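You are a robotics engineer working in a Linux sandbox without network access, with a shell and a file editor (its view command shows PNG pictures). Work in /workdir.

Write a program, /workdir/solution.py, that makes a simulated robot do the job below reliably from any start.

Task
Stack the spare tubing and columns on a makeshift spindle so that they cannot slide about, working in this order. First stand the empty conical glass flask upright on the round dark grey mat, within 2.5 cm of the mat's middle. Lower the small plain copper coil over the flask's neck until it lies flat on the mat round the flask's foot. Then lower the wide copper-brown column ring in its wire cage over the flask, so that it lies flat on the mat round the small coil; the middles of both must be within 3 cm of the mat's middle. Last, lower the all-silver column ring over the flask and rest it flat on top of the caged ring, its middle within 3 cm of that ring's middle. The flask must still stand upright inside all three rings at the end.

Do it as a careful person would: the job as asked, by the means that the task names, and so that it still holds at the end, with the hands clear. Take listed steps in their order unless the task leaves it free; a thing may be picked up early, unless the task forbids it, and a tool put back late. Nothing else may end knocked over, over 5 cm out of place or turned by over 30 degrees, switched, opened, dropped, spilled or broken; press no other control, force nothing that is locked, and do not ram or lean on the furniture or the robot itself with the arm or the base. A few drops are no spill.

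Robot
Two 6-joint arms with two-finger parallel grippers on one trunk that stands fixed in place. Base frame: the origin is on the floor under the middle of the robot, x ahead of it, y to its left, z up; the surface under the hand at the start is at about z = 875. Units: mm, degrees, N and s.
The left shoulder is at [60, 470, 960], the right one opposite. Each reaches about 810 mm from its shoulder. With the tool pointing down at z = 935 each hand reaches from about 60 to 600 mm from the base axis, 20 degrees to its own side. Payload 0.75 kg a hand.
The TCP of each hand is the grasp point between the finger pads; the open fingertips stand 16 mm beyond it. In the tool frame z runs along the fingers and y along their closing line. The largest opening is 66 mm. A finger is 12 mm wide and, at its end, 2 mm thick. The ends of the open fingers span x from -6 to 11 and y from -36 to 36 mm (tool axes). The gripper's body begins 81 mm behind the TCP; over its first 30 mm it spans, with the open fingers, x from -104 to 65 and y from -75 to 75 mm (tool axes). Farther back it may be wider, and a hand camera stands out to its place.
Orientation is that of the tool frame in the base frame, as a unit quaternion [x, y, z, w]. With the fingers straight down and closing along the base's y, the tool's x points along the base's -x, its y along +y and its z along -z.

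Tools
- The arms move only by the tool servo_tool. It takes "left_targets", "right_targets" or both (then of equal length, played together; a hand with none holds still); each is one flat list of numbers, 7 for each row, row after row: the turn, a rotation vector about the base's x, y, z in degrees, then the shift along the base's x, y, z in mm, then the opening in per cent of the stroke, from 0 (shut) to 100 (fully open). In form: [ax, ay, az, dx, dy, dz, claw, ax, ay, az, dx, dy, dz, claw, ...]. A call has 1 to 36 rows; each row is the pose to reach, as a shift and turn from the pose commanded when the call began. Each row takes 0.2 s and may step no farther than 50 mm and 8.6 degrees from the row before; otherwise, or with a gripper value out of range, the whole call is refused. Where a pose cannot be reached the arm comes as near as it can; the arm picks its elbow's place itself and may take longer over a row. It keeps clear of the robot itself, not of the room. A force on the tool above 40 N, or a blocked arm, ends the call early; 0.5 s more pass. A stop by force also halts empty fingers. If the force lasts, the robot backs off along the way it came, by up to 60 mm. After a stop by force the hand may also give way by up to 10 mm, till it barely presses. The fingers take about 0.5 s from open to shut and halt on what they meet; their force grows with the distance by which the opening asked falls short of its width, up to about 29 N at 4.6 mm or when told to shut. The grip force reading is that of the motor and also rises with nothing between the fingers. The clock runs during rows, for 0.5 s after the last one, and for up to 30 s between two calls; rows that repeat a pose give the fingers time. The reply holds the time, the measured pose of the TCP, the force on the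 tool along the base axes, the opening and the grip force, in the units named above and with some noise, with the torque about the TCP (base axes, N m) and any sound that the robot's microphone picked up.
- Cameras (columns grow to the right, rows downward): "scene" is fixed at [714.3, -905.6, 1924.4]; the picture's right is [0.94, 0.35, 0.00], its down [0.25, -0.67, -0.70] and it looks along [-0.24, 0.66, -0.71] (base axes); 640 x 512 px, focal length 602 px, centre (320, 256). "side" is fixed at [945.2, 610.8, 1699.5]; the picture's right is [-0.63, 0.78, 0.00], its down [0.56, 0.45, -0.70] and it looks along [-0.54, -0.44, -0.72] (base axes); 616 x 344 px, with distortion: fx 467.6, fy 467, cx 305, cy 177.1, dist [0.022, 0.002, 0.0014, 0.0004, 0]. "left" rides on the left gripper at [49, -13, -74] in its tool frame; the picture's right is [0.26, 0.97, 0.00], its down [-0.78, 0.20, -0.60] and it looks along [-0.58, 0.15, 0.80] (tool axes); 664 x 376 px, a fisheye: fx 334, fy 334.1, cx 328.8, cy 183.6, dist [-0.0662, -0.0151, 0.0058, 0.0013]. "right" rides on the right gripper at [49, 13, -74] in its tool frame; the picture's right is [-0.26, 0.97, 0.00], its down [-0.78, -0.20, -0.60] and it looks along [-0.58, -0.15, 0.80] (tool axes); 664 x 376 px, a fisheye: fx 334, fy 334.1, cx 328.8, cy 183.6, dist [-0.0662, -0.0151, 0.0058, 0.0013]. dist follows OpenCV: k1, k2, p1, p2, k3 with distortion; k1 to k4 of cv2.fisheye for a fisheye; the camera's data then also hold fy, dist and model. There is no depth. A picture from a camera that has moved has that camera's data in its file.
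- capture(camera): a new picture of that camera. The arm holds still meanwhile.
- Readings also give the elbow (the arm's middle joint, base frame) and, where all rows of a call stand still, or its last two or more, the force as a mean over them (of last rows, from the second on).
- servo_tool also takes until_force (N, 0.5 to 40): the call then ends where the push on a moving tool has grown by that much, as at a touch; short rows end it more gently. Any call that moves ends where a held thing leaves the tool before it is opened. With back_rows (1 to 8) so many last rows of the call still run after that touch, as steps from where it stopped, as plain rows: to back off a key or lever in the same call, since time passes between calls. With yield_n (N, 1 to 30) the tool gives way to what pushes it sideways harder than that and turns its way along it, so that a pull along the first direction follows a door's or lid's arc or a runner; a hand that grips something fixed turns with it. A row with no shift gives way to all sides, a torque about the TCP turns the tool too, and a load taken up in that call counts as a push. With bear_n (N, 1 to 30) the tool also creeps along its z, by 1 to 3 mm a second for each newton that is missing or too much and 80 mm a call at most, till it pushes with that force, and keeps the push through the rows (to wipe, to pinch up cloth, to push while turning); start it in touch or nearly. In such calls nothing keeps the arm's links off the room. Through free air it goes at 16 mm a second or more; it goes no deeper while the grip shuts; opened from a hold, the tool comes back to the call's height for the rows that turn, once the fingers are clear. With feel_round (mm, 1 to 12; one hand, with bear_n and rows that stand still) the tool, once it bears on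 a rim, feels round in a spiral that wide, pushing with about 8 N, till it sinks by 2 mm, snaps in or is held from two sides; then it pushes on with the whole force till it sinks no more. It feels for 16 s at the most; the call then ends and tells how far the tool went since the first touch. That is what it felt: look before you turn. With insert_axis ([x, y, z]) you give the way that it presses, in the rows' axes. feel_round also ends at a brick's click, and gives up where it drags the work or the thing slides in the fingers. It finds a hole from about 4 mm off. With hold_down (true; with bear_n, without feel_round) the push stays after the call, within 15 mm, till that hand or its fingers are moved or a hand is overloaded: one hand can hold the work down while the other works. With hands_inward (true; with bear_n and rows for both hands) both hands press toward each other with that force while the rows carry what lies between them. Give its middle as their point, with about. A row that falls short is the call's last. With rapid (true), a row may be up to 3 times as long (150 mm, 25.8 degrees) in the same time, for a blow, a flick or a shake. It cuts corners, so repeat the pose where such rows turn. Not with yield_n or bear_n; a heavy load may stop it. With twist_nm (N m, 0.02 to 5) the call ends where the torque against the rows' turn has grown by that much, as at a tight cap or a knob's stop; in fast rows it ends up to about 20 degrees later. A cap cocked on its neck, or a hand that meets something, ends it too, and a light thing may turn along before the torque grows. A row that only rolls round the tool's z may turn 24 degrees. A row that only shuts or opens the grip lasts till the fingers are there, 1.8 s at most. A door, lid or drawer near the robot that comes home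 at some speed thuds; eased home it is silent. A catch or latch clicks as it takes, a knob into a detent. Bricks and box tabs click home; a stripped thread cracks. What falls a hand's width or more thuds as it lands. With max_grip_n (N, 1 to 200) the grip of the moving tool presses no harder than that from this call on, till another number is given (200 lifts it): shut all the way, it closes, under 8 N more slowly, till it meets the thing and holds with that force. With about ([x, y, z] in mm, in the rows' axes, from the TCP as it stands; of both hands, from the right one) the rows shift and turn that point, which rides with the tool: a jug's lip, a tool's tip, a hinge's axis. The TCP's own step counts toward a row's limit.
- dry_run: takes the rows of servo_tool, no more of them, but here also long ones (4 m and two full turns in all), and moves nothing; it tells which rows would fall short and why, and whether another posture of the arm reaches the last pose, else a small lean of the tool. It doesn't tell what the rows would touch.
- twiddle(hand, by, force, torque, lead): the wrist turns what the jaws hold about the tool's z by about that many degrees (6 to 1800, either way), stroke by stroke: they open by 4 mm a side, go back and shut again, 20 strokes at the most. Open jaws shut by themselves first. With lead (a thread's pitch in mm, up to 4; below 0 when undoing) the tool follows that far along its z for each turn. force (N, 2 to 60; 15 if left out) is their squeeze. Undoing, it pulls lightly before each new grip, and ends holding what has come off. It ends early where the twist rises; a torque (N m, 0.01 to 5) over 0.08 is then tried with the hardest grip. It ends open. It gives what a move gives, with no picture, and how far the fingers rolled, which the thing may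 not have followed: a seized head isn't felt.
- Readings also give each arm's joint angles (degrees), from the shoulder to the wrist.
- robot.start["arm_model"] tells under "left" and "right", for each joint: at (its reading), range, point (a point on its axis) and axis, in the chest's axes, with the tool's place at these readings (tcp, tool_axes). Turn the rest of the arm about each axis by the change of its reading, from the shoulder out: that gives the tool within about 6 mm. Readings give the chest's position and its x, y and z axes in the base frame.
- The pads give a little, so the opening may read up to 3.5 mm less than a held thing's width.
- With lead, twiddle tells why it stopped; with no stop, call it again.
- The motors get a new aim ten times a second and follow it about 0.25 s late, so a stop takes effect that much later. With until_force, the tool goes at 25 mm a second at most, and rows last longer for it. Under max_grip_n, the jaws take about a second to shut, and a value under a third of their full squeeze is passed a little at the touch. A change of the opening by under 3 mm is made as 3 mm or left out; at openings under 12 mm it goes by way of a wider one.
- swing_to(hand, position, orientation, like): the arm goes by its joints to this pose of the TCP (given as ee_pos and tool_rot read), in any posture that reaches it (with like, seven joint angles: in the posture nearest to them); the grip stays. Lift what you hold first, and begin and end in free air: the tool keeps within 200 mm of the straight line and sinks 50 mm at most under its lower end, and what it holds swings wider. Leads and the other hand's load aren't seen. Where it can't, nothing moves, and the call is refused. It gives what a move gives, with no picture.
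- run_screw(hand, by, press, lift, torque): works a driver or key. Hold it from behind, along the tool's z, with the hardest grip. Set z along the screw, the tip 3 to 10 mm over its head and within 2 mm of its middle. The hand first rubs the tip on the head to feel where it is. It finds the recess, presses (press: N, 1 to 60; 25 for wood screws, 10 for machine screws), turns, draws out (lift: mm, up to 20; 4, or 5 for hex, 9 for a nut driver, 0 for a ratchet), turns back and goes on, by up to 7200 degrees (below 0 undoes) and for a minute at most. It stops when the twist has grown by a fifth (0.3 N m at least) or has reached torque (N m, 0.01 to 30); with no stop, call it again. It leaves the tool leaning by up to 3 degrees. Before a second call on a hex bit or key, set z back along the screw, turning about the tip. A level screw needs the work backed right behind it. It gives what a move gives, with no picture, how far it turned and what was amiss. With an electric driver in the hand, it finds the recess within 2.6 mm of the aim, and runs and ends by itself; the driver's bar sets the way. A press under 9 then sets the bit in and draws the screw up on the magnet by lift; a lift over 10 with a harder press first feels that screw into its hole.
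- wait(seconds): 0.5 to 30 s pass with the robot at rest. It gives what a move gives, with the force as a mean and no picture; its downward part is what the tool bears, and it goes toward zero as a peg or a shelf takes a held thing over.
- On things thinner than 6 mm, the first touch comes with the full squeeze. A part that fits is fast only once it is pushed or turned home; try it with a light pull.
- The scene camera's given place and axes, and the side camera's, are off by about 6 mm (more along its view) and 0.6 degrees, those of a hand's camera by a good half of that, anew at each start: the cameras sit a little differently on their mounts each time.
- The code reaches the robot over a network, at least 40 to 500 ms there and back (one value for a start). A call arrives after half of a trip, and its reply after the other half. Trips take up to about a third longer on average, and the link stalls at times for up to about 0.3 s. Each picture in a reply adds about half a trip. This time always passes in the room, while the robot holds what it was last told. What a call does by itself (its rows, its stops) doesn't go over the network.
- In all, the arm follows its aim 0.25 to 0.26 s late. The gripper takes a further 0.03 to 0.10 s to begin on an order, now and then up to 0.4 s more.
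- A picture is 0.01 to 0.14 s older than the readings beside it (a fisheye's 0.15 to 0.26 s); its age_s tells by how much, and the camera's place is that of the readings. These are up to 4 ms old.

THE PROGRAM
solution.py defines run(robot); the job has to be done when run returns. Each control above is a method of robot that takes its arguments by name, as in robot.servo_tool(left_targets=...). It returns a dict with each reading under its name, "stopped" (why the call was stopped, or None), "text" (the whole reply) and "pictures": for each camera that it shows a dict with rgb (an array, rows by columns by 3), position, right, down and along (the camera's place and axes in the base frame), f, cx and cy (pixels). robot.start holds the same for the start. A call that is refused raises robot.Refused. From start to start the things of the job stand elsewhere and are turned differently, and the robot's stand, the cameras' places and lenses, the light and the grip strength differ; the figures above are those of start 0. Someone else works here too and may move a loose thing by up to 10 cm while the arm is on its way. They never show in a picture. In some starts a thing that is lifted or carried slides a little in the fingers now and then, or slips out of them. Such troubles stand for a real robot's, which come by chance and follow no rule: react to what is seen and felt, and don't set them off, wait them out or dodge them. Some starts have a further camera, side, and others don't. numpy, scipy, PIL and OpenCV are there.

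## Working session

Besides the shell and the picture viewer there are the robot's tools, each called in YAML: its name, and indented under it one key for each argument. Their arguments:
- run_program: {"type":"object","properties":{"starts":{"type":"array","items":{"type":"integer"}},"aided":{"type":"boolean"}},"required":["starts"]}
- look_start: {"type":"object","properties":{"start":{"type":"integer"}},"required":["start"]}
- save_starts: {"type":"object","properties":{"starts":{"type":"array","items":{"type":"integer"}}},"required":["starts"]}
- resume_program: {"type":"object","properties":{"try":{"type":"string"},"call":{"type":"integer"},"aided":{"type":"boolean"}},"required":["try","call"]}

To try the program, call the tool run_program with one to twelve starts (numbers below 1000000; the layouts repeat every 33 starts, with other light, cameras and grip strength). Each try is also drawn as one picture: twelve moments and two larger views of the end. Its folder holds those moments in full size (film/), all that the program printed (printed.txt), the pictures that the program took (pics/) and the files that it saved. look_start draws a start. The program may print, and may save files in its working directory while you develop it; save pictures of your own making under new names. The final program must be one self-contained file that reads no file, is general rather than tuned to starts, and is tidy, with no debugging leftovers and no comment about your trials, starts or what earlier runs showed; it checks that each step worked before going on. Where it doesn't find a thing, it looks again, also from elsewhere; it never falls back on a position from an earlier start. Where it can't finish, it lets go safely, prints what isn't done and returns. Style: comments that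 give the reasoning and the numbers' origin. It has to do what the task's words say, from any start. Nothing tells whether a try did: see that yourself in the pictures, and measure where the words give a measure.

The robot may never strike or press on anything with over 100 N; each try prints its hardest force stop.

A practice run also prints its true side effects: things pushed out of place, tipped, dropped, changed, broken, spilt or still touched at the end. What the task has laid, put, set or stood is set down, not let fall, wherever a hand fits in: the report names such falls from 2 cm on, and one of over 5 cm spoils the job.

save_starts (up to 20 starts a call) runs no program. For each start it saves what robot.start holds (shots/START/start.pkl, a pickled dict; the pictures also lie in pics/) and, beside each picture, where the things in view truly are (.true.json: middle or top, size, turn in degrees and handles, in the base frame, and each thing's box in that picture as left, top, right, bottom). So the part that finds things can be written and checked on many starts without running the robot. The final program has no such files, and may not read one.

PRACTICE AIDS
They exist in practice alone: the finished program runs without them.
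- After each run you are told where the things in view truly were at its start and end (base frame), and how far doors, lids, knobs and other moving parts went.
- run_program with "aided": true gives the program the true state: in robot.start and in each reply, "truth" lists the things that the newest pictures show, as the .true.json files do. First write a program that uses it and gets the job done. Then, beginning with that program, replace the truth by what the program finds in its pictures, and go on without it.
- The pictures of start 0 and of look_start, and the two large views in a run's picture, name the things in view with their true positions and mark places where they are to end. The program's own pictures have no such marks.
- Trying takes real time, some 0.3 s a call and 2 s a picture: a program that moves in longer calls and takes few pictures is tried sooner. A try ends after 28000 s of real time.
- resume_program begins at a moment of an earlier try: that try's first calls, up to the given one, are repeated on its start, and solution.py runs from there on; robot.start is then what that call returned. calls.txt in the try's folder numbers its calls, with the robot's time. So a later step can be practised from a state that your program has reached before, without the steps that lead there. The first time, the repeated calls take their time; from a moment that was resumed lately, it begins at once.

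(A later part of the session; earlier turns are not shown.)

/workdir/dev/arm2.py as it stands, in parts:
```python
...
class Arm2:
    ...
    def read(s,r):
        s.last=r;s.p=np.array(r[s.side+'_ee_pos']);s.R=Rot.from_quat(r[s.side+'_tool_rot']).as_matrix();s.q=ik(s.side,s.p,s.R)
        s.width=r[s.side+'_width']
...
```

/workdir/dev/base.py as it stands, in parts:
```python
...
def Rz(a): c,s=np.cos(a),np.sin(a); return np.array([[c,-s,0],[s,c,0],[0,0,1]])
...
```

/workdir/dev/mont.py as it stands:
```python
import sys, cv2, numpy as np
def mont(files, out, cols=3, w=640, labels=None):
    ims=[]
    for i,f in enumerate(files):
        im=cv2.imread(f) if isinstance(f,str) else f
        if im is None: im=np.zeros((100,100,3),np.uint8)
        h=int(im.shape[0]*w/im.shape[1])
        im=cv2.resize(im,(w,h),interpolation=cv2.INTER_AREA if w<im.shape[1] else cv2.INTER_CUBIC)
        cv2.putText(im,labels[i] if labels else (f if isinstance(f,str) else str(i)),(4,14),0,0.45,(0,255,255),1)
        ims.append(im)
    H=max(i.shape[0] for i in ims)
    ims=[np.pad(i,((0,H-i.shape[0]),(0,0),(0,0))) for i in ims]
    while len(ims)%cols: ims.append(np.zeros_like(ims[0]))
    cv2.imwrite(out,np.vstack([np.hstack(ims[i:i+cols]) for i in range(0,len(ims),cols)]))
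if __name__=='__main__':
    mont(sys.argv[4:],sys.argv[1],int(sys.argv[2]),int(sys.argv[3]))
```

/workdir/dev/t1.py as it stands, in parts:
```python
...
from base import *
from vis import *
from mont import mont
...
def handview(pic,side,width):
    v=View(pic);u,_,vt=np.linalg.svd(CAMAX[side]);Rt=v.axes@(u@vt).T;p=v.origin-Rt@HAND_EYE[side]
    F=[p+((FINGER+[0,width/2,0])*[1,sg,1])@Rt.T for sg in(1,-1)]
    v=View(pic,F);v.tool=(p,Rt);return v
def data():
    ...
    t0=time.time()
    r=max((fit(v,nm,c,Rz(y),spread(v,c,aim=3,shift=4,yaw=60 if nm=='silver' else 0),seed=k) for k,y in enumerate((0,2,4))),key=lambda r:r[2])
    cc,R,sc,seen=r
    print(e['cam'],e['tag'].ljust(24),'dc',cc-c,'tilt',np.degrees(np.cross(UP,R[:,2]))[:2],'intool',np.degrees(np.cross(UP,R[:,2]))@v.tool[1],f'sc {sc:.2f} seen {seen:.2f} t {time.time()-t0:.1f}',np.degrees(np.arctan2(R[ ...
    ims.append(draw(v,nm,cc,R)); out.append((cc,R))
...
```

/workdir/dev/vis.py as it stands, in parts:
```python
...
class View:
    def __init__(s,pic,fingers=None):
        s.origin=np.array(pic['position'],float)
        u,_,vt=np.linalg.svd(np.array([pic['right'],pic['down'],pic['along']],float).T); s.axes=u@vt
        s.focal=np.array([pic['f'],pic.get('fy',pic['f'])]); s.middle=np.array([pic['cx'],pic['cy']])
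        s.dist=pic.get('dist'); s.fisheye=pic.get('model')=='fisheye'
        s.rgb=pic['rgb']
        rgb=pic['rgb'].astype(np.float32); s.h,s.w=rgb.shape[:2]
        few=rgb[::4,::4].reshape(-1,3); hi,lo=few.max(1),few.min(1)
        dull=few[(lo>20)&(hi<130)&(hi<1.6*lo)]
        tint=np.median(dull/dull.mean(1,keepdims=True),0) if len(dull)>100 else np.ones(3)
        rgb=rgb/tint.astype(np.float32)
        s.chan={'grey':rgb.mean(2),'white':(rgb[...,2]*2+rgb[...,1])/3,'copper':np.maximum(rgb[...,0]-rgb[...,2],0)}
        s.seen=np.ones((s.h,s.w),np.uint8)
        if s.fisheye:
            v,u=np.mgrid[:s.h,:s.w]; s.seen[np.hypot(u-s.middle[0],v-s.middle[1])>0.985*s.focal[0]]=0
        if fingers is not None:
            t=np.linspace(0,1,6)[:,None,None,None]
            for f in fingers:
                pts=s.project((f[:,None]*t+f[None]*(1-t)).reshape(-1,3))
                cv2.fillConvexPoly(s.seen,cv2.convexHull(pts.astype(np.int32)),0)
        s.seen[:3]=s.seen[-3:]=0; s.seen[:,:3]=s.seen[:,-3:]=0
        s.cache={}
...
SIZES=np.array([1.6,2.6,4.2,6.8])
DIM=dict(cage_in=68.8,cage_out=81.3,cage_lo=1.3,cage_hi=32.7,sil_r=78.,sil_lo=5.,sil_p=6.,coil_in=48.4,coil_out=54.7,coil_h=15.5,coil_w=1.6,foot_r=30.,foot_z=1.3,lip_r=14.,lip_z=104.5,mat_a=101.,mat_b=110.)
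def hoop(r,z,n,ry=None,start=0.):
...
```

View /workdir/dev/f_silver.png

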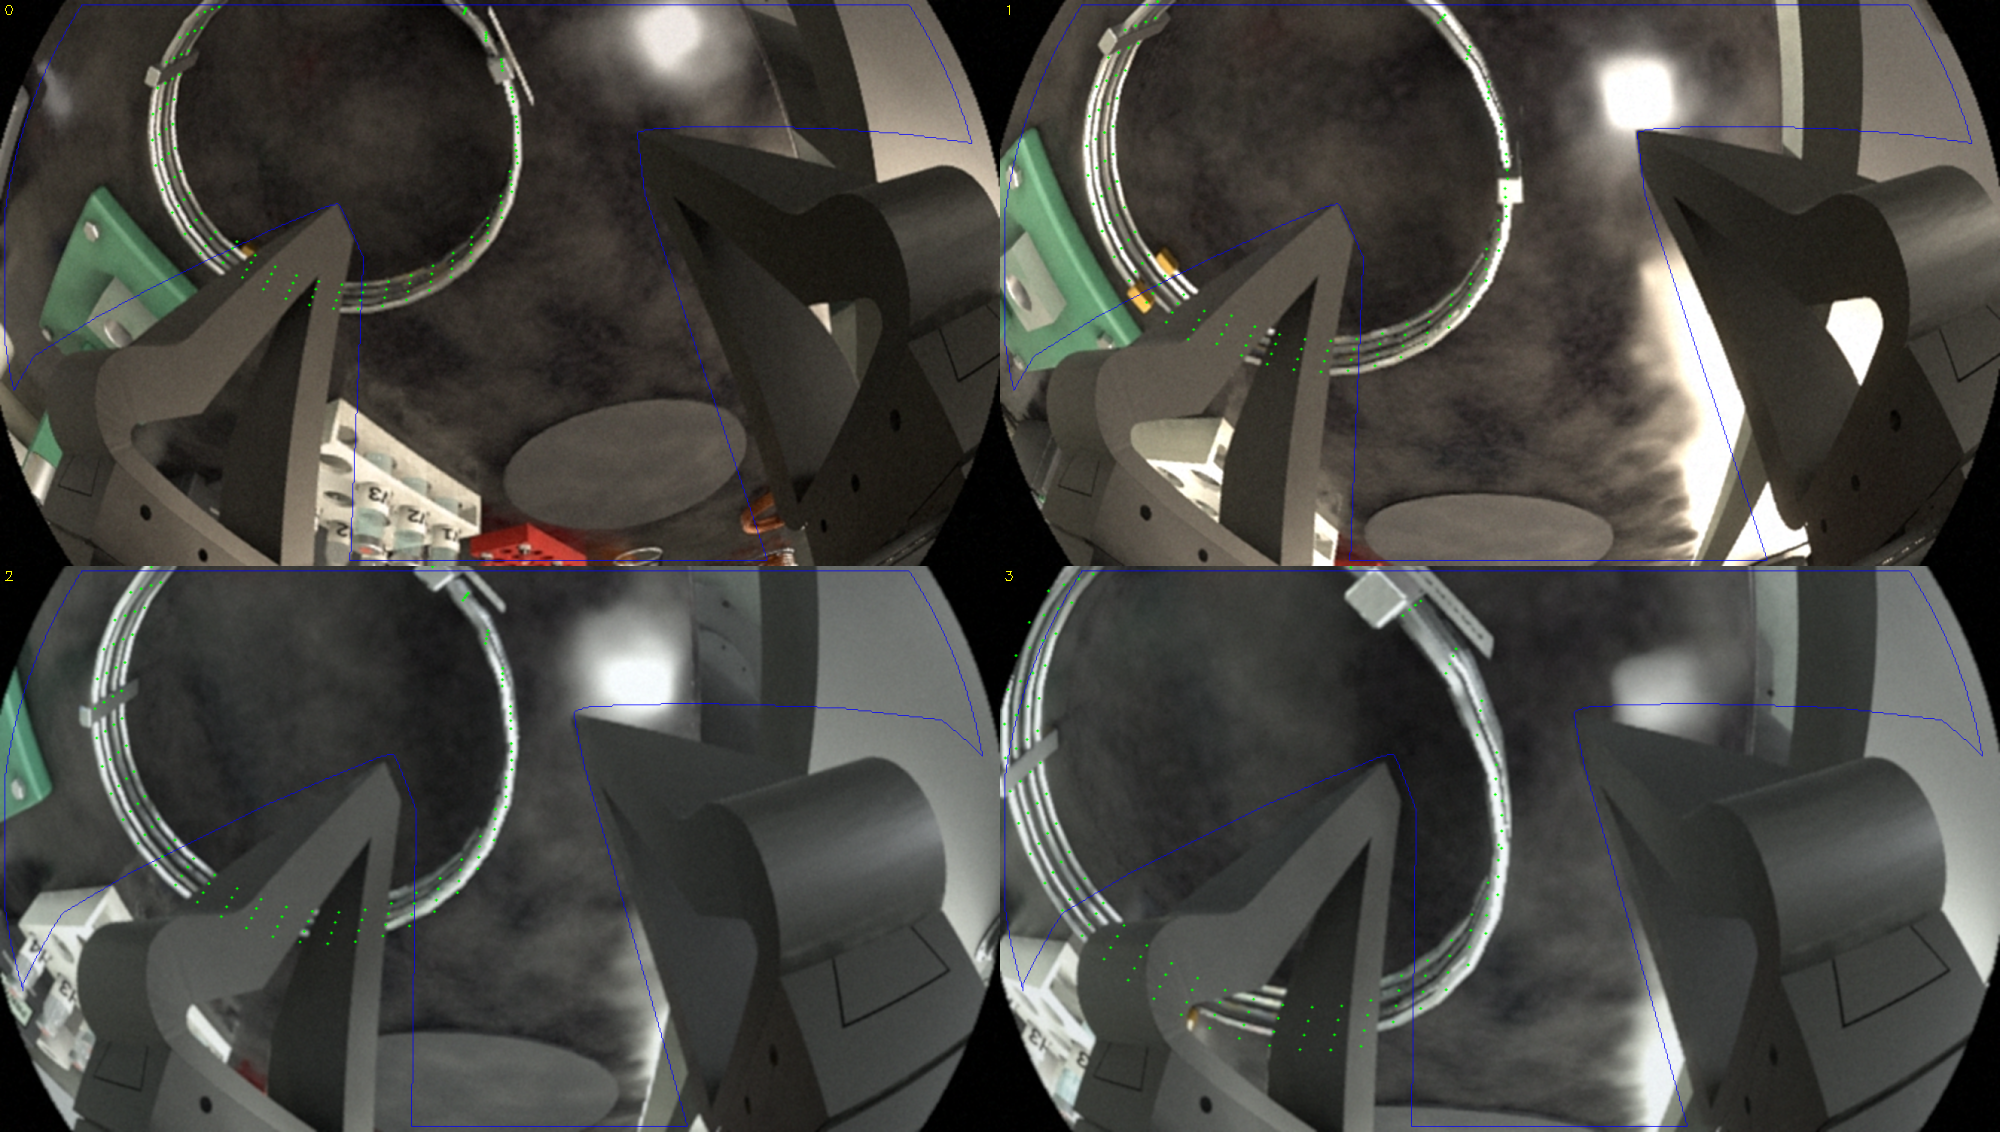

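View /workdir/dev/f_cage.png

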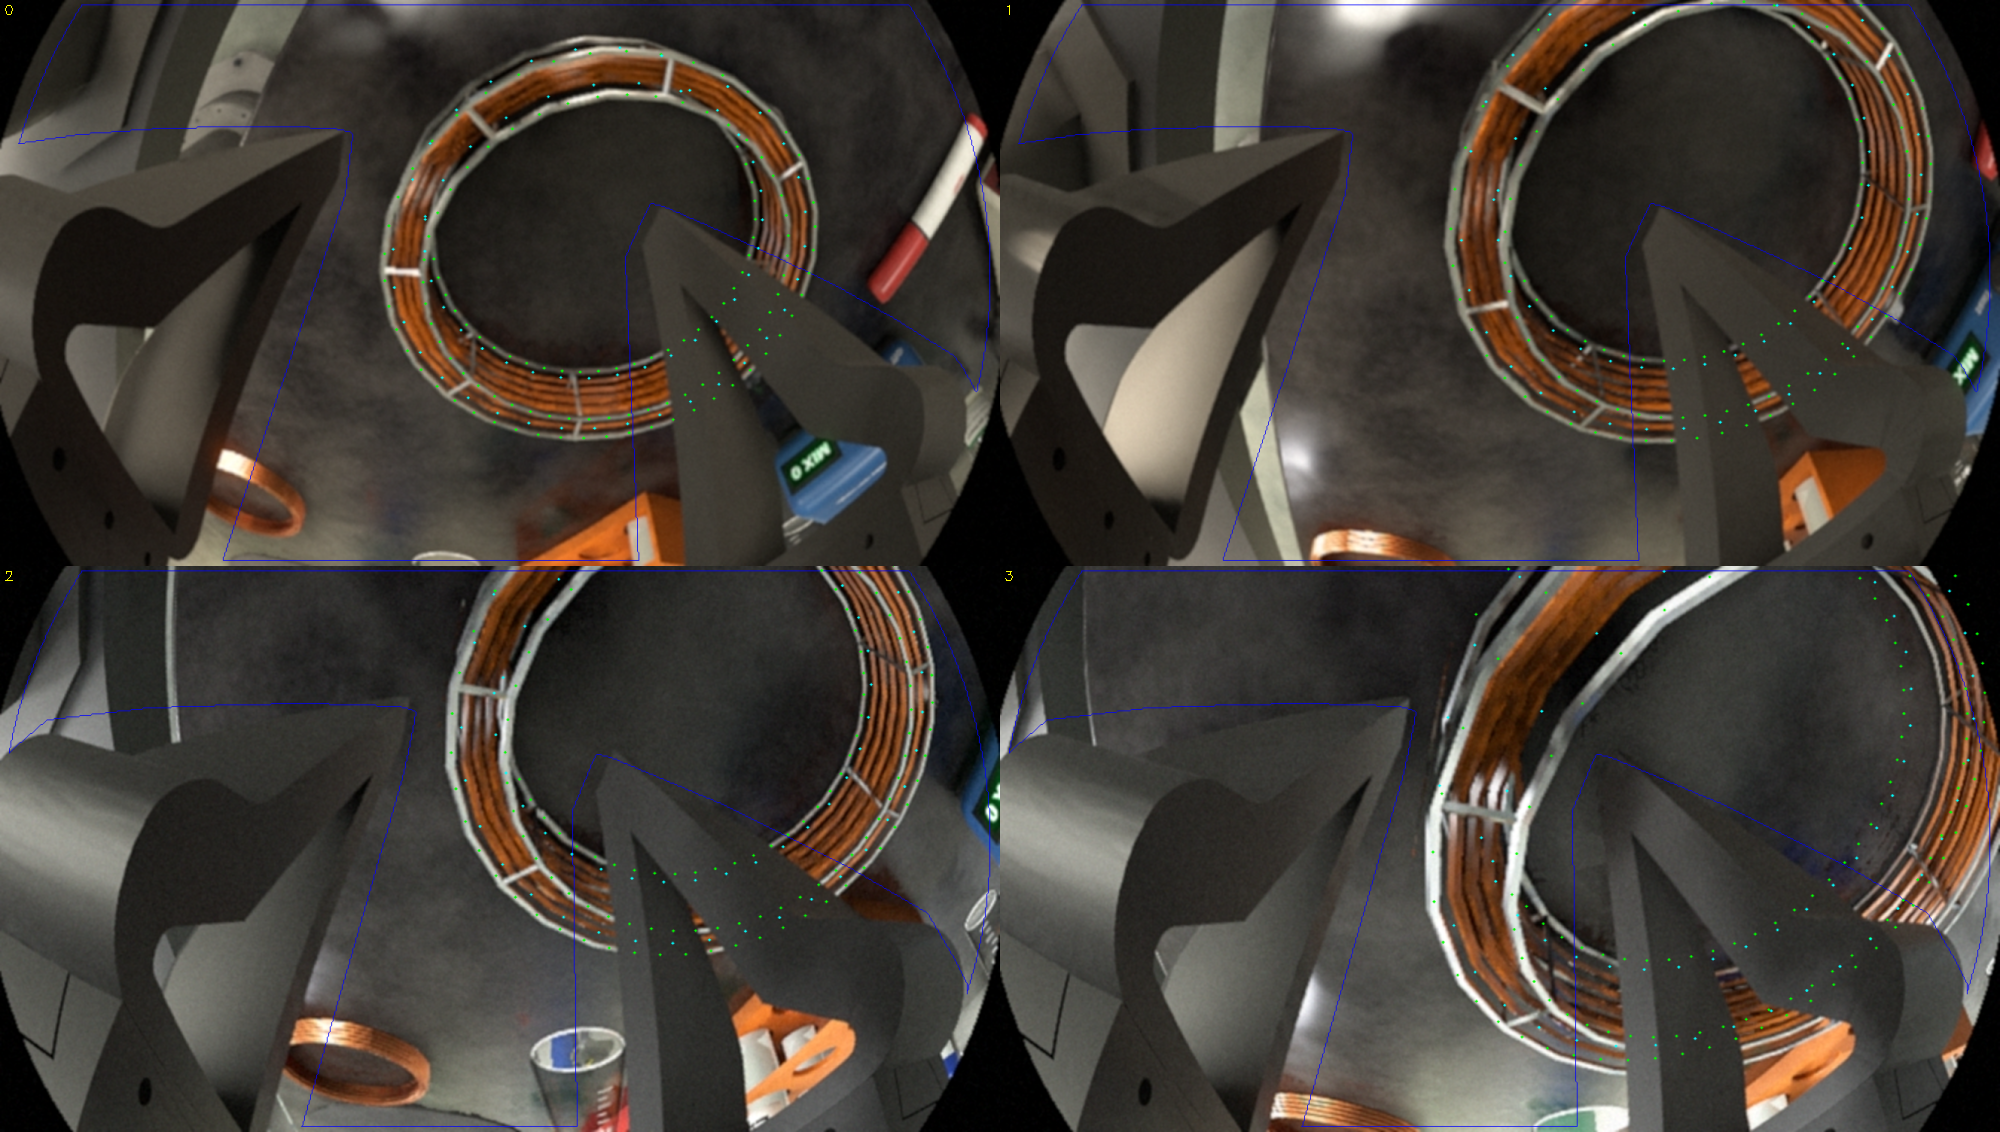

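View /workdir/start0/pics/000_scene.png

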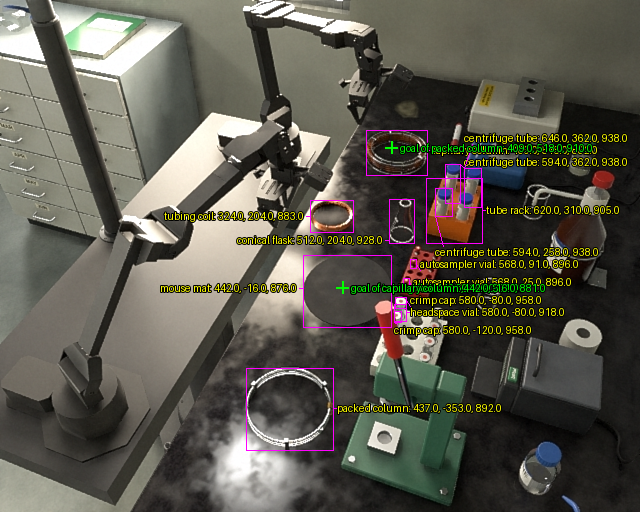

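```bash
cd /workdir; cat > dev/v2.py <<'EOF'
import numpy as np, cv2
from scipy.spatial.transform import Rotation as Rot
UP=np.array([0.,0.,1.])
def unit(v): return v/np.linalg.norm(v,axis=-1,keepdims=True)
def turn(v): return Rot.from_rotvec(v).as_matrix()
def cross_matrix(v): return np.array([[0,-v[2],v[1]],[v[2],0,-v[0]],[-v[1],v[0],0]])
FINGER=np.array([(x,y,z) for z,xs,ys in [(17,(-4,10),(-1,3)),(-25,(-22,20),(2,24)),(-45,(-32,31),(4,31)),(-58,(-32,31),(5,31)),(-75,(-24,24),(6,31))] for x in xs for y in ys],float)
HAND_EYE={'left':np.array([49.,-13,-74]),'right':np.array([49.,13,-74])}
CUES={'wire':('white',8,1.5),'copper':('copper',8,2.),'bright':('white',12,2.),'step':('grey',2,3.5)}
class View:
    def __init__(s,pic):
        s.origin=np.array(pic['position'],float)
        u,_,vt=np.linalg.svd(np.array([pic['right'],pic['down'],pic['along']],float).T); s.axes=u@vt
        s.focal=np.array([pic['f'],pic.get('fy',pic['f'])],np.float32); s.middle=np.array([pic['cx'],pic['cy']],np.float32)
        s.dist=pic.get('dist'); s.fisheye=pic.get('model')=='fisheye'
        s.rgb=pic['rgb']
        rgb=pic['rgb'].astype(np.float32); s.h,s.w=rgb.shape[:2]
        few=rgb[::4,::4].reshape(-1,3); hi,lo=few.max(1),few.min(1)
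        dull=few[(lo>20)&(hi<130)&(hi<1.6*lo)]
        tint=np.median(dull/dull.mean(1,keepdims=True),0) if len(dull)>100 else np.ones(3)
        rgb=rgb/tint.astype(np.float32)
        s.chan={'grey':rgb.mean(2),'white':(rgb[...,2]*2+rgb[...,1])/3,'copper':np.maximum(rgb[...,0]-rgb[...,2],0)}
        s.seen=np.zeros((s.h,s.w),np.float32); s.seen[3:-3,3:-3]=1
        if s.fisheye:
            v,u=np.mgrid[:s.h,:s.w]; s.seen[np.hypot(u-s.middle[0],v-s.middle[1])>0.985*s.focal[0]]=0
        s.cache={}
    def hide(s,f):
        t=np.linspace(0,1,6)[:,None,None,None]
        pts=s.project((f[:,None]*t+f[None]*(1-t)).reshape(-1,3))
        cv2.fillConvexPoly(s.seen,cv2.convexHull(pts.astype(np.int32)),0); s.cache={}
    def project(s,P):
        X=((P-s.origin)@s.axes).astype(np.float32); x,y,z=X[...,0],X[...,1],X[...,2]
        if s.fisheye:
            r=np.hypot(x,y)+1e-6; t=np.arctan2(r,z); t2=np.minimum(t*t,2); k=[float(c) for c in s.dist]
            g=t*(1+t2*(k[0]+t2*(k[1]+t2*(k[2]+t2*k[3]))))/r
            a,b=x*g,y*g
        else:
            z=np.maximum(z,1); a,b=x/z,y/z
            if s.dist is not None:
                k1,k2,p1,p2,k3=[float(c) for c in s.dist]; r2=np.minimum(a*a+b*b,2); g=1+r2*(k1+r2*(k2+r2*k3))
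                a,b=a*g+2*p1*a*b+p2*(r2+2*a*a),b*g+p1*(r2+2*b*b)+2*p2*a*b
        return np.stack([a,b],-1)*s.focal+s.middle
    def shrunk(s,img,level):
        k=0.5**(level/2)
        return cv2.resize(img,(round(s.w*k),round(s.h*k)),interpolation=cv2.INTER_AREA)
    def response(s,cue,level,blur):
        key=(cue,level,blur)
        if key in s.cache: return s.cache[key]
        seen=np.float32(s.shrunk(s.seen,level)>0.99); seen[:2]=seen[-2:]=0
        maps=[]
        if blur is None:
            chan,floor,along=CUES[cue]; img=s.shrunk(s.chan[chan],level)
            v,u=np.mgrid[-7:8,-7:8]
            for way in range(16 if cue in('copper','bright') else 8):
                c,n=np.cos(way*np.pi/8),np.sin(way*np.pi/8)
                def kernel(d):
                    k=np.exp(-0.5*(((u*c+v*n-d)/0.65)**2+((v*c-u*n)/along)**2))
                    return np.float32(k/k.sum())
                if cue=='wire':
                    mid=cv2.filter2D(img,-1,kernel(0)[3:-3,3:-3])
                    r=mid-np.maximum(*[cv2.warpAffine(mid,np.array([[1,0,d*c],[0,1,d*n]]),mid.shape[::-1],borderMode=cv2.BORDER_REPLICATE) for d in(-2,2)])
                else:
                    r=cv2.filter2D(img,-1,(kernel(1)-kernel(-1))[2:-2,2:-2])
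                r=np.abs(r) if cue=='step' else np.maximum(r,0)
                maps.append(r/(cv2.dilate(r,np.ones((5,5),np.uint8))+floor)*seen)
        else:
            for r in s.response(cue,level,None):
                wide=cv2.blur(r,(2*int(3*blur+6)+1,)*2)
                maps.append(((cv2.GaussianBlur(r,(0,0),blur) if blur else r)-wide)*seen*np.float32(np.hypot(1,0.6*blur)))
        s.cache[key]=np.array(maps)
        return s.cache[key]

DIM=dict(cage_in=68.3,cage_out=81.3,cage_lo=2.,cage_hi=32.7,cu_in=71.,cu_out=79.,cu_lo=4.,cu_hi=29.,sil_r=78.,sil_lo=5.,sil_p=6.,sil_w=1.8,sil_h=1,sil_n=4.,sil_wire=0.5,coil_in=48.2,coil_out=54.7,coil_h=15.,coil_w=1.6,foot_r=29.2,foot_z=1.3,lip_r=12.9,lip_z=104.7,mat_a=101.,mat_b=110.)
def hoop(r,z,n,ry=None):
    a=(np.arange(n)+0.5)*2*np.pi/n; ry=ry or r
    return np.stack([r*np.cos(a),ry*np.sin(a),z+0*a],1),unit(np.stack([-r*np.sin(a),ry*np.cos(a),0*a],1))
def outline(name,eye,D=DIM):
    def rim(rs,zs,wire,n,side):
        C=np.array([hoop(r,z,n)[0] for r in rs for z in zs]); T=hoop(1,0,n)[1]
        N=unit(np.cross(T,C.mean(0)-eye))*(1 if eye[2]<0 else -1)*side
        return C[np.argmax(np.sum(C*N,2),0),np.arange(n)]+wire*N,T*side
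    if name=='flask':
        return [('wire',*hoop(D['foot_r'],D['foot_z'],40),1.),('wire',*hoop(D['lip_r'],D['lip_z'],28),1.)]
    if name=='mat':
        return [('step',*hoop(D['mat_a'],2.,120,D['mat_b']),1.)]
    if name=='coil':
        w=D['coil_w'];a=((D['coil_in']+w,D['coil_out']-w),(w,D['coil_h']-w),w,48)
        return [('copper',*rim(*a,1),1.),('copper',*rim(*a,-1),0.6)]
    if name=='cage':
        rs=(D['cage_in'],D['cage_out']);o=[('wire',*hoop(r,D['cage_hi'],48),1.) for r in rs]
        for r,side in zip(rs,(-1,1)):
            P,T=hoop(r,D['cage_lo'],48); k=side*np.sum(unit(eye-P)*np.cross(T,UP),1)>0.15
            o.append(('wire',P[k],T[k],0.6))
        a=((D['cu_in'],D['cu_out']),(D['cu_lo'],D['cu_hi']),0,32)
        return o+[('copper',*rim(*a,1),0.5),('copper',*rim(*a,-1),0.5)]
    if name=='silver':
        rise=D['sil_p']*(0.5+D['sil_h']*((np.arange(48)+0.5)/48-0.5))
        zs=[D['sil_lo']+D['sil_p']*k+rise for k in range(4)]
        a=((D['sil_r'],),zs,D['sil_w'],48)
        o=[('bright',*rim(*a,1),1.),('bright',*rim(*a,-1),1.)]
        for z in zs:
            P,T=hoop(D['sil_r'],z,48); d=np.linalg.norm(eye-P,axis=1)
            k=np.abs(np.sum((eye-P)*np.cross(T,UP),1))/d>np.maximum(0.5,d/500)
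            o.append(('wire',P[k],T[k],D['sil_wire']))
        return o

class Probes:
    def __init__(s,view,name,c,R,D=DIM):
        s.view=view;s.groups=[];pts=[];wts=[];n=0
        for cue,P,T,wt in outline(name,(view.origin-c)@R,D):
            if not len(P): continue
            W=c+P@R.T; d=view.project(W+T@R.T)-view.project(W-T@R.T)
            way=np.round(np.arctan2(-d[:,0],d[:,1])*8/np.pi).astype(int)%(16 if cue in('copper','bright') else 8)
            level=np.clip(np.round(2*np.log2(view.focal[0]/np.linalg.norm(W-view.origin,axis=1)/D.get('ppm',1.4))),0,4).astype(int)
            for l in set(level.tolist()): s.groups.append((cue,l,n+np.flatnonzero(level==l),way[level==l]))
            pts.append(P);wts+=[wt]*len(P);n+=len(P)
        s.pts=np.vstack(pts);s.wts=np.float32(wts)/np.float32(sum(wts))
    def score(s,c,R,blur):
        px=s.view.project(c[:,None]+s.pts@np.swapaxes(R,-1,-2))+0.5
        total=0
        for cue,level,i,way in s.groups:
            maps=s.view.response(cue,level,blur); _,h,w=maps.shape
            u=px[:,i,0]*(w/s.view.w)-0.5; v=np.clip(px[:,i,1]*(h/s.view.h)-0.5,0,h-1)+np.float32(way*h)
            total=total+cv2.remap(maps.reshape(-1,w),u,v,cv2.INTER_LINEAR)@s.wts[i]
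        return total
    def seen(s,c,R):
        px=s.view.project(c+s.pts@R.T)
        return float(cv2.remap(s.view.seen,px[None],None,cv2.INTER_NEAREST)[0]@s.wts)

def spread(view,c,aim=0.,shift=1.,slide=0.,tilt=0.,yaw=0.):
    A=np.zeros((6,11)); A[:3,:3]=-cross_matrix(c-view.origin)*np.radians(aim); A[3:5,:2]=np.eye(2)*np.radians(aim)
    A[:3,3:6]=np.eye(3)*shift; A[:2,6:8]=np.eye(2)*slide; A[3:,8:]=np.diag(np.radians([tilt+0.01,tilt+0.01,yaw+0.01]))
    return np.linalg.cholesky(A@A.T)
def fit(view,name,c,R,L,blurs=(5,2.5,1.2,0),D=DIM,n=250,seed=0,at=None):
    rng=np.random.default_rng(seed)
    def pose(z):
        x=z@L.T
        return c+x[:,:3],turn(x[:,3:]*[1,1,0])@R@turn(x[:,3:]*[0,0,1])
    mean,cov=np.zeros(6),np.eye(6)
    for blur in blurs:
        cs,Rs=pose(mean[None]);pr=Probes(view,name,cs[0],Rs[0],D)
        for it in range(6):
            z=rng.multivariate_normal(mean,cov,n*(4 if blur==blurs[0] and it==0 else 1)); z[0]=mean
            if name in('silver','mat') and it:
                cs,Rs=pose(mean[None]);pr=Probes(view,name,cs[0],Rs[0],D)
            sc=pr.score(*pose(z),blur)-0.002*np.sum(z*z,1)
            best=z[np.argsort(-sc)[:n//10]]
            d=best-mean; mean=best.mean(0); cov=0.35*cov+0.65*(0.5*d.T@d/len(d)+0.5*np.cov(best.T))*1.3
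    cs,Rs=pose(mean[None]);pr=Probes(view,name,cs[0],Rs[0],D)
    return cs[0],Rs[0],float(pr.score(cs,Rs,0)[0]),pr.seen(cs[0],Rs[0])
def draw(view,name,c,R,im=None,S=2,col=None,D=DIM):
    if im is None:
        im=cv2.resize(view.rgb[:,:,::-1],None,fx=S,fy=S,interpolation=cv2.INTER_CUBIC)
        ct,_=cv2.findContours(np.uint8(view.seen),cv2.RETR_LIST,cv2.CHAIN_APPROX_NONE); cv2.drawContours(im,[k*S for k in ct],-1,(255,0,0),1)
    for kind,P,T,wt in outline(name,(view.origin-c)@R,D):
        for u in view.project(c+P@R.T):
            if np.abs(u).max()<3000: cv2.circle(im,tuple(((u+0.5)*S*4-2).astype(int).tolist()),7,col or {'wire':(0,255,0),'copper':(255,255,0),'step':(255,0,255),'bright':(0,0,255)}[kind],-1,cv2.LINE_AA,2)
    return im
EOF
sed -e 's/from vis import/from v2 import/' -e 's/v=View(pic,F);v.tool/[v.hide(f) for f in F];v.tool/' dev/t1.py > dev/t3.py
python - <<'EOF'
import re
s=open('/workdir/dev/t3.py').read()
s=s.replace("r=max((fit(v,nm,c,Rz(y),spread(v,c,aim=3,shift=4,yaw=60 if nm=='silver' else 0),seed=k) for k,y in enumerate((0,2,4))),key=lambda r:r[2])","rs=[fit(v,nm,c,Rz(y),spread(v,c,aim=3,shift=4,yaw=8 if nm in('silver','mat') else 0),seed=k) for k,y in enumerate((0,1,2,3,4,5))];r=max(rs,key=lambda r:r[2])")
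s=s.replace("f'sc {sc:.2f} seen","[round(x[2]/x[3],2) for x in rs],f'seen")
open('/workdir/dev/t3.py','w').write(s)
EOF
python dev/t3.py
```

```text
right silver                   dc [-9.9 -0.4 -0.4] tilt [0.1 1.6] intool [-0.1  1.6  0. ] [0.39, 0.33, 0.35, 0.35, 0.35, 0.32] seen 0.69 t 1.1 110.0
right silver                   dc [-7.  -0.3 -1.1] tilt [-0.   1.6] intool [0.  1.6 0. ] [0.41, 0.35, 0.33, 0.32, 0.33, 0.29] seen 0.72 t 1.8 108.0
right silver                   dc [-5.4 -4.3 -2.8] tilt [0.3 1.3] intool [-1.3  0.2  0. ] [0.38, 0.4, 0.33, 0.36, 0.37, 0.35] seen 0.62 t 1.7 156.0
right silver                   dc [-3.  -4.1 -4.8] tilt [0.  1.1] intool [-1.1 -0.   0. ] [0.4, 0.38, 0.32, 0.37, 0.38, 0.39] seen 0.59 t 2.2 107.0
left cage                     dc [ -4.1 -18.7  12. ] tilt [-4.8 -0.4] intool [ 4.8 -0.4  0.1] [0.39, 0.43, 0.36, 0.43, 0.42, 0.35] seen 0.70 t 1.4 
left cage                     dc [ -3.6 -12.3   8.8] tilt [-4.5  0.1] intool [ 4.5  0.1 -0. ] [0.43, 0.41, 0.36, 0.43, 0.39, 0.4] seen 0.58 t 1.6 
left cage                     dc [-3.3 -3.4  9.2] tilt [-4.1 -0.4] intool [ 1.  -3.9  0.1] [0.44, 0.39, 0.38, 0.44, 0.38, 0.39] seen 0.77 t 1.8 
left cage                     dc [-3.2 -0.1  6.2] tilt [-3.8 -0.5] intool [-0.4 -3.8  0.1] [0.49, 0.39, 0.42, 0.48, 0.42, 0.46] seen 0.63 t 1.8 
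left coil                     dc [-14.2  -4.3   1.9] tilt [-1.7  4.2] intool [4.  2.2 0. ] [0.4, 0.4, 0.41, 0.4, 0.4, 0.4] seen 0.71 t 0.7 
left coil                     dc [-10.4  -0.8   1. ] tilt [-2.4  2.7] intool [ 3.6  0.5 -0. ] [0.43, 0.43, 0.43, 0.44, 0.43, 0.43] seen 0.65 t 0.7 
left coil                     dc [-7.5 -1.3  2.2] tilt [-2.9  2.8] intool [2.9 2.8 0.1] [0.48, 0.48, 0.49, 0.49, 0.48, 0.49] seen 0.62 t 0.8 
left flask                    dc [-11.8  -9.3  -1.1] tilt [-3.2  3.2] intool [4.3 1.2 0. ] [0.49, 0.48, 0.48, 0.49, 0.49, 0.48] seen 1.00 t 0.6 
left flask                    dc [-9.5 -5.  -0. ] tilt [-3.4  3.1] intool [4.4 1.  0. ] [0.43, 0.44, 0.44, 0.43, 0.45, 0.42] seen 0.94 t 0.6 
left flask                    dc [-7.9 -3.1 -1.6] tilt [-3.1  3. ] intool [ 4.   1.  -1.3] [0.61, 0.63, 0.59, 0.62, 0.61, 0.6] seen 0.60 t 0.6 
left flask                    dc [-7.   1.4 -0.6] tilt [-2.7  2.9] intool [ 3.3  1.1 -1.8] [0.48, 0.48, 0.48, 0.46, 0.49, 0.46] seen 1.00 t 0.4 
left capillary column hover   dc [-5.2 13.1  8.4] tilt [1.5 0.4] intool [ 0.4  1.5 -0. ] [0.47, 0.48, 0.51, 0.45, 0.49, 0.5] seen 0.53 t 1.7 
left capillary column at      dc [-5.8  5.1 -3.8] tilt [-2.5  5.4] intool [ 5.4 -2.5  0. ] [0.2, 0.2, 0.2, 0.19, 0.21, 0.21] seen 0.51 t 1.1 
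left capillary column shut    dc [-6.6  5.7 -4.4] tilt [-1.7  5.3] intool [ 5.3 -1.7  0. ] [0.16, 0.11, 0.14, 0.18, 0.13, 0.17] seen 0.43 t 1.1 
left capillary column up      dc [-7.   5.7 -3.9] tilt [-2.1  5.4] intool [ 5.4 -2.1 -0. ] [0.18, 0.16, 0.15, 0.18, 0.15, 0.15] seen 0.43 t 0.9 
left capillary column up2     dc [-6.9  7.1 -3.6] tilt [-1.4  6.1] intool [ 6.1 -1.4  0. ] [0.18, 0.11, 0.15, 0.11, 0.12, 0.16] seen 0.42 t 1.2 
left tubing coil hover        dc [ 5.9 11.5  3.4] tilt [ 2.  -0.8] intool [-0.1  2.2  0. ] [0.5, 0.47, 0.51, 0.5, 0.49, 0.51] seen 0.63 t 0.5 
left tubing coil at           dc [5.  9.2 3.4] tilt [ 1.9 -0.8] intool [-0.1  2.1 -0. ] [0.52, 0.52, 0.53, 0.52, 0.52, 0.53] seen 0.64 t 0.9 
left tubing coil shut         dc [4.6 9.5 3.5] tilt [ 2.3 -1.5] intool [-0.7  2.7 -0. ] [0.55, 0.55, 0.52, 0.55, 0.55, 0.53] seen 0.47 t 0.7 
left tubing coil up           dc [5.6 9.4 3.9] tilt [ 2.1 -1.3] intool [-0.5  2.4 -0. ] [0.56, 0.56, 0.53, 0.56, 0.56, 0.54] seen 0.47 t 0.5 
left tubing coil up2          dc [ 5.6 10.2  3.8] tilt [ 1.3 -0.9] intool [-0.4  1.6 -0. ] [0.4, 0.41, 0.36, 0.4, 0.39, 0.38] seen 0.46 t 0.5 
right packed column hover      dc [-3.7 -5.8 -2.6] tilt [1.2 1.1] intool [-1.1 -1.2 -0. ] [0.35, 0.37, 0.43, 0.42, 0.38, 0.41] seen 0.53 t 1.5 166.0
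right packed column at         dc [-1.6 -9.3 -4.7] tilt [ 0.6 -0.7] intool [ 0.7 -0.6 -0. ] [0.35, 0.36, 0.36, 0.41, 0.31, 0.33] seen 0.41 t 2.0 227.0
right packed column shut       dc [-1.8 -6.8 -2. ] tilt [0.9 2.4] intool [-2.4 -0.9 -0. ] [0.37, 0.39, 0.38, 0.38, 0.38, 0.39] seen 0.36 t 1.8 114.0
right packed column up         dc [-2.7 -5.9  0.8] tilt [0.8 1.5] intool [-1.5 -0.8 -0. ] [0.34, 0.33, 0.33, 0.32, 0.34, 0.33] seen 0.35 t 1.4 -68.0
right packed column up2        dc [-2.7 -2.6 -3.1] tilt [-1.2 -0.4] intool [ 0.4  1.2 -0. ] [0.3, 0.29, 0.3, 0.28, 0.3, 0.3] seen 0.35 t 1.4 171.0
left conical flask hover      dc [-5.5  6.  -1. ] tilt [1.5 1.2] intool [-0.7  1.8  0.1] [0.54, 0.56, 0.55, 0.53, 0.55, 0.56] seen 0.74 t 0.4 
left conical flask at         dc [-5.9  5.   0.6] tilt [1.5 1.7] intool [-0.5  2.2  0.1] [0.55, 0.55, 0.54, 0.59, 0.55, 0.56] seen 0.81 t 0.5 
left conical flask shut       dc [-5.6  5.5  1.1] tilt [1.6 1.5] intool [-0.7  2.1  0.1] [0.54, 0.53, 0.52, 0.55, 0.53, 0.53] seen 0.69 t 0.5 
left conical flask up         dc [-5.6  4.6  2.9] tilt [1.5 1.9] intool [-0.4  2.4  0.1] [0.55, 0.53, 0.52, 0.56, 0.53, 0.52] seen 0.69 t 0.5 
```

```bash
cd /workdir; cat > dev/t4.py <<'EOF'
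import sys; sys.path.insert(0,'dev')
from t3 import *
ims=[]
for e,nm,v,c,t in data():
    if not e['tag'].startswith('capillary') or e['tag'][-2:] not in('at','up'): continue
    R0=turn(np.radians([1.5,0.4,0]))
    for dz in (3,6,9,12):
      c0=c+[-5,9,dz]
      r=fit(v,nm,c0,R0,spread(v,c0,aim=0.5,shift=1.5),blurs=(2.5,1.2,0))
      pr=Probes(v,nm,r[0],r[1])
      print(e['tag'],r[0]-c,np.degrees(np.cross(UP,r[1][:,2]))[:2],r[2]/r[3],[round(float(pr.score(r[0][None],r[1][None],b)[0]),3) for b in (5,2.5,1.2,0)])
    ims.append(draw(v,nm,r[0],r[1]))
    r=fit(v,nm,c,np.eye(3),spread(v,c,aim=3,shift=4));pr=Probes(v,nm,r[0],r[1])
    print('wrong',r[2]/r[3],[round(float(pr.score(r[0][None],r[1][None],b)[0]),3) for b in (5,2.5,1.2,0)])
    ims.append(draw(v,nm,r[0],r[1]))
mont(ims,'dev/m1.png',2,1000)
EOF
python dev/t4.py
```

```text
capillary column at [-3.6 11.1  6.7] [1.3 0.3] 0.4191277591584512 [0.061, 0.062, 0.092, 0.162]
capillary column at [-3.7 11.2  6.8] [1.4 0.3] 0.4210991110025333 [0.061, 0.063, 0.092, 0.163]
capillary column at [-3.7 11.3  6.9] [1.5 0.4] 0.4179484226802206 [0.062, 0.062, 0.092, 0.162]
capillary column at [-3.8 11.4  7. ] [1.6 0.5] 0.4198389432948362 [0.062, 0.063, 0.092, 0.163]
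wrong 0.19716609206995944 [0.057, 0.049, 0.062, 0.101]
capillary column up [-4.8 11.5  6.7] [1.3 0.2] 0.40503018944592234 [0.05, 0.046, 0.066, 0.123]
capillary column up [-4.8 11.6  6.8] [1.3 0.3] 0.40776255331480576 [0.05, 0.046, 0.066, 0.124]
capillary column up [-4.9 11.6  6.9] [1.3 0.4] 0.4070086878227743 [0.05, 0.046, 0.065, 0.124]
capillary column up [-5.  11.7  7.1] [1.5 0.4] 0.3922689963165609 [0.05, 0.046, 0.065, 0.119]
wrong 0.17606794571928952 [0.04, 0.036, 0.046, 0.073]
```

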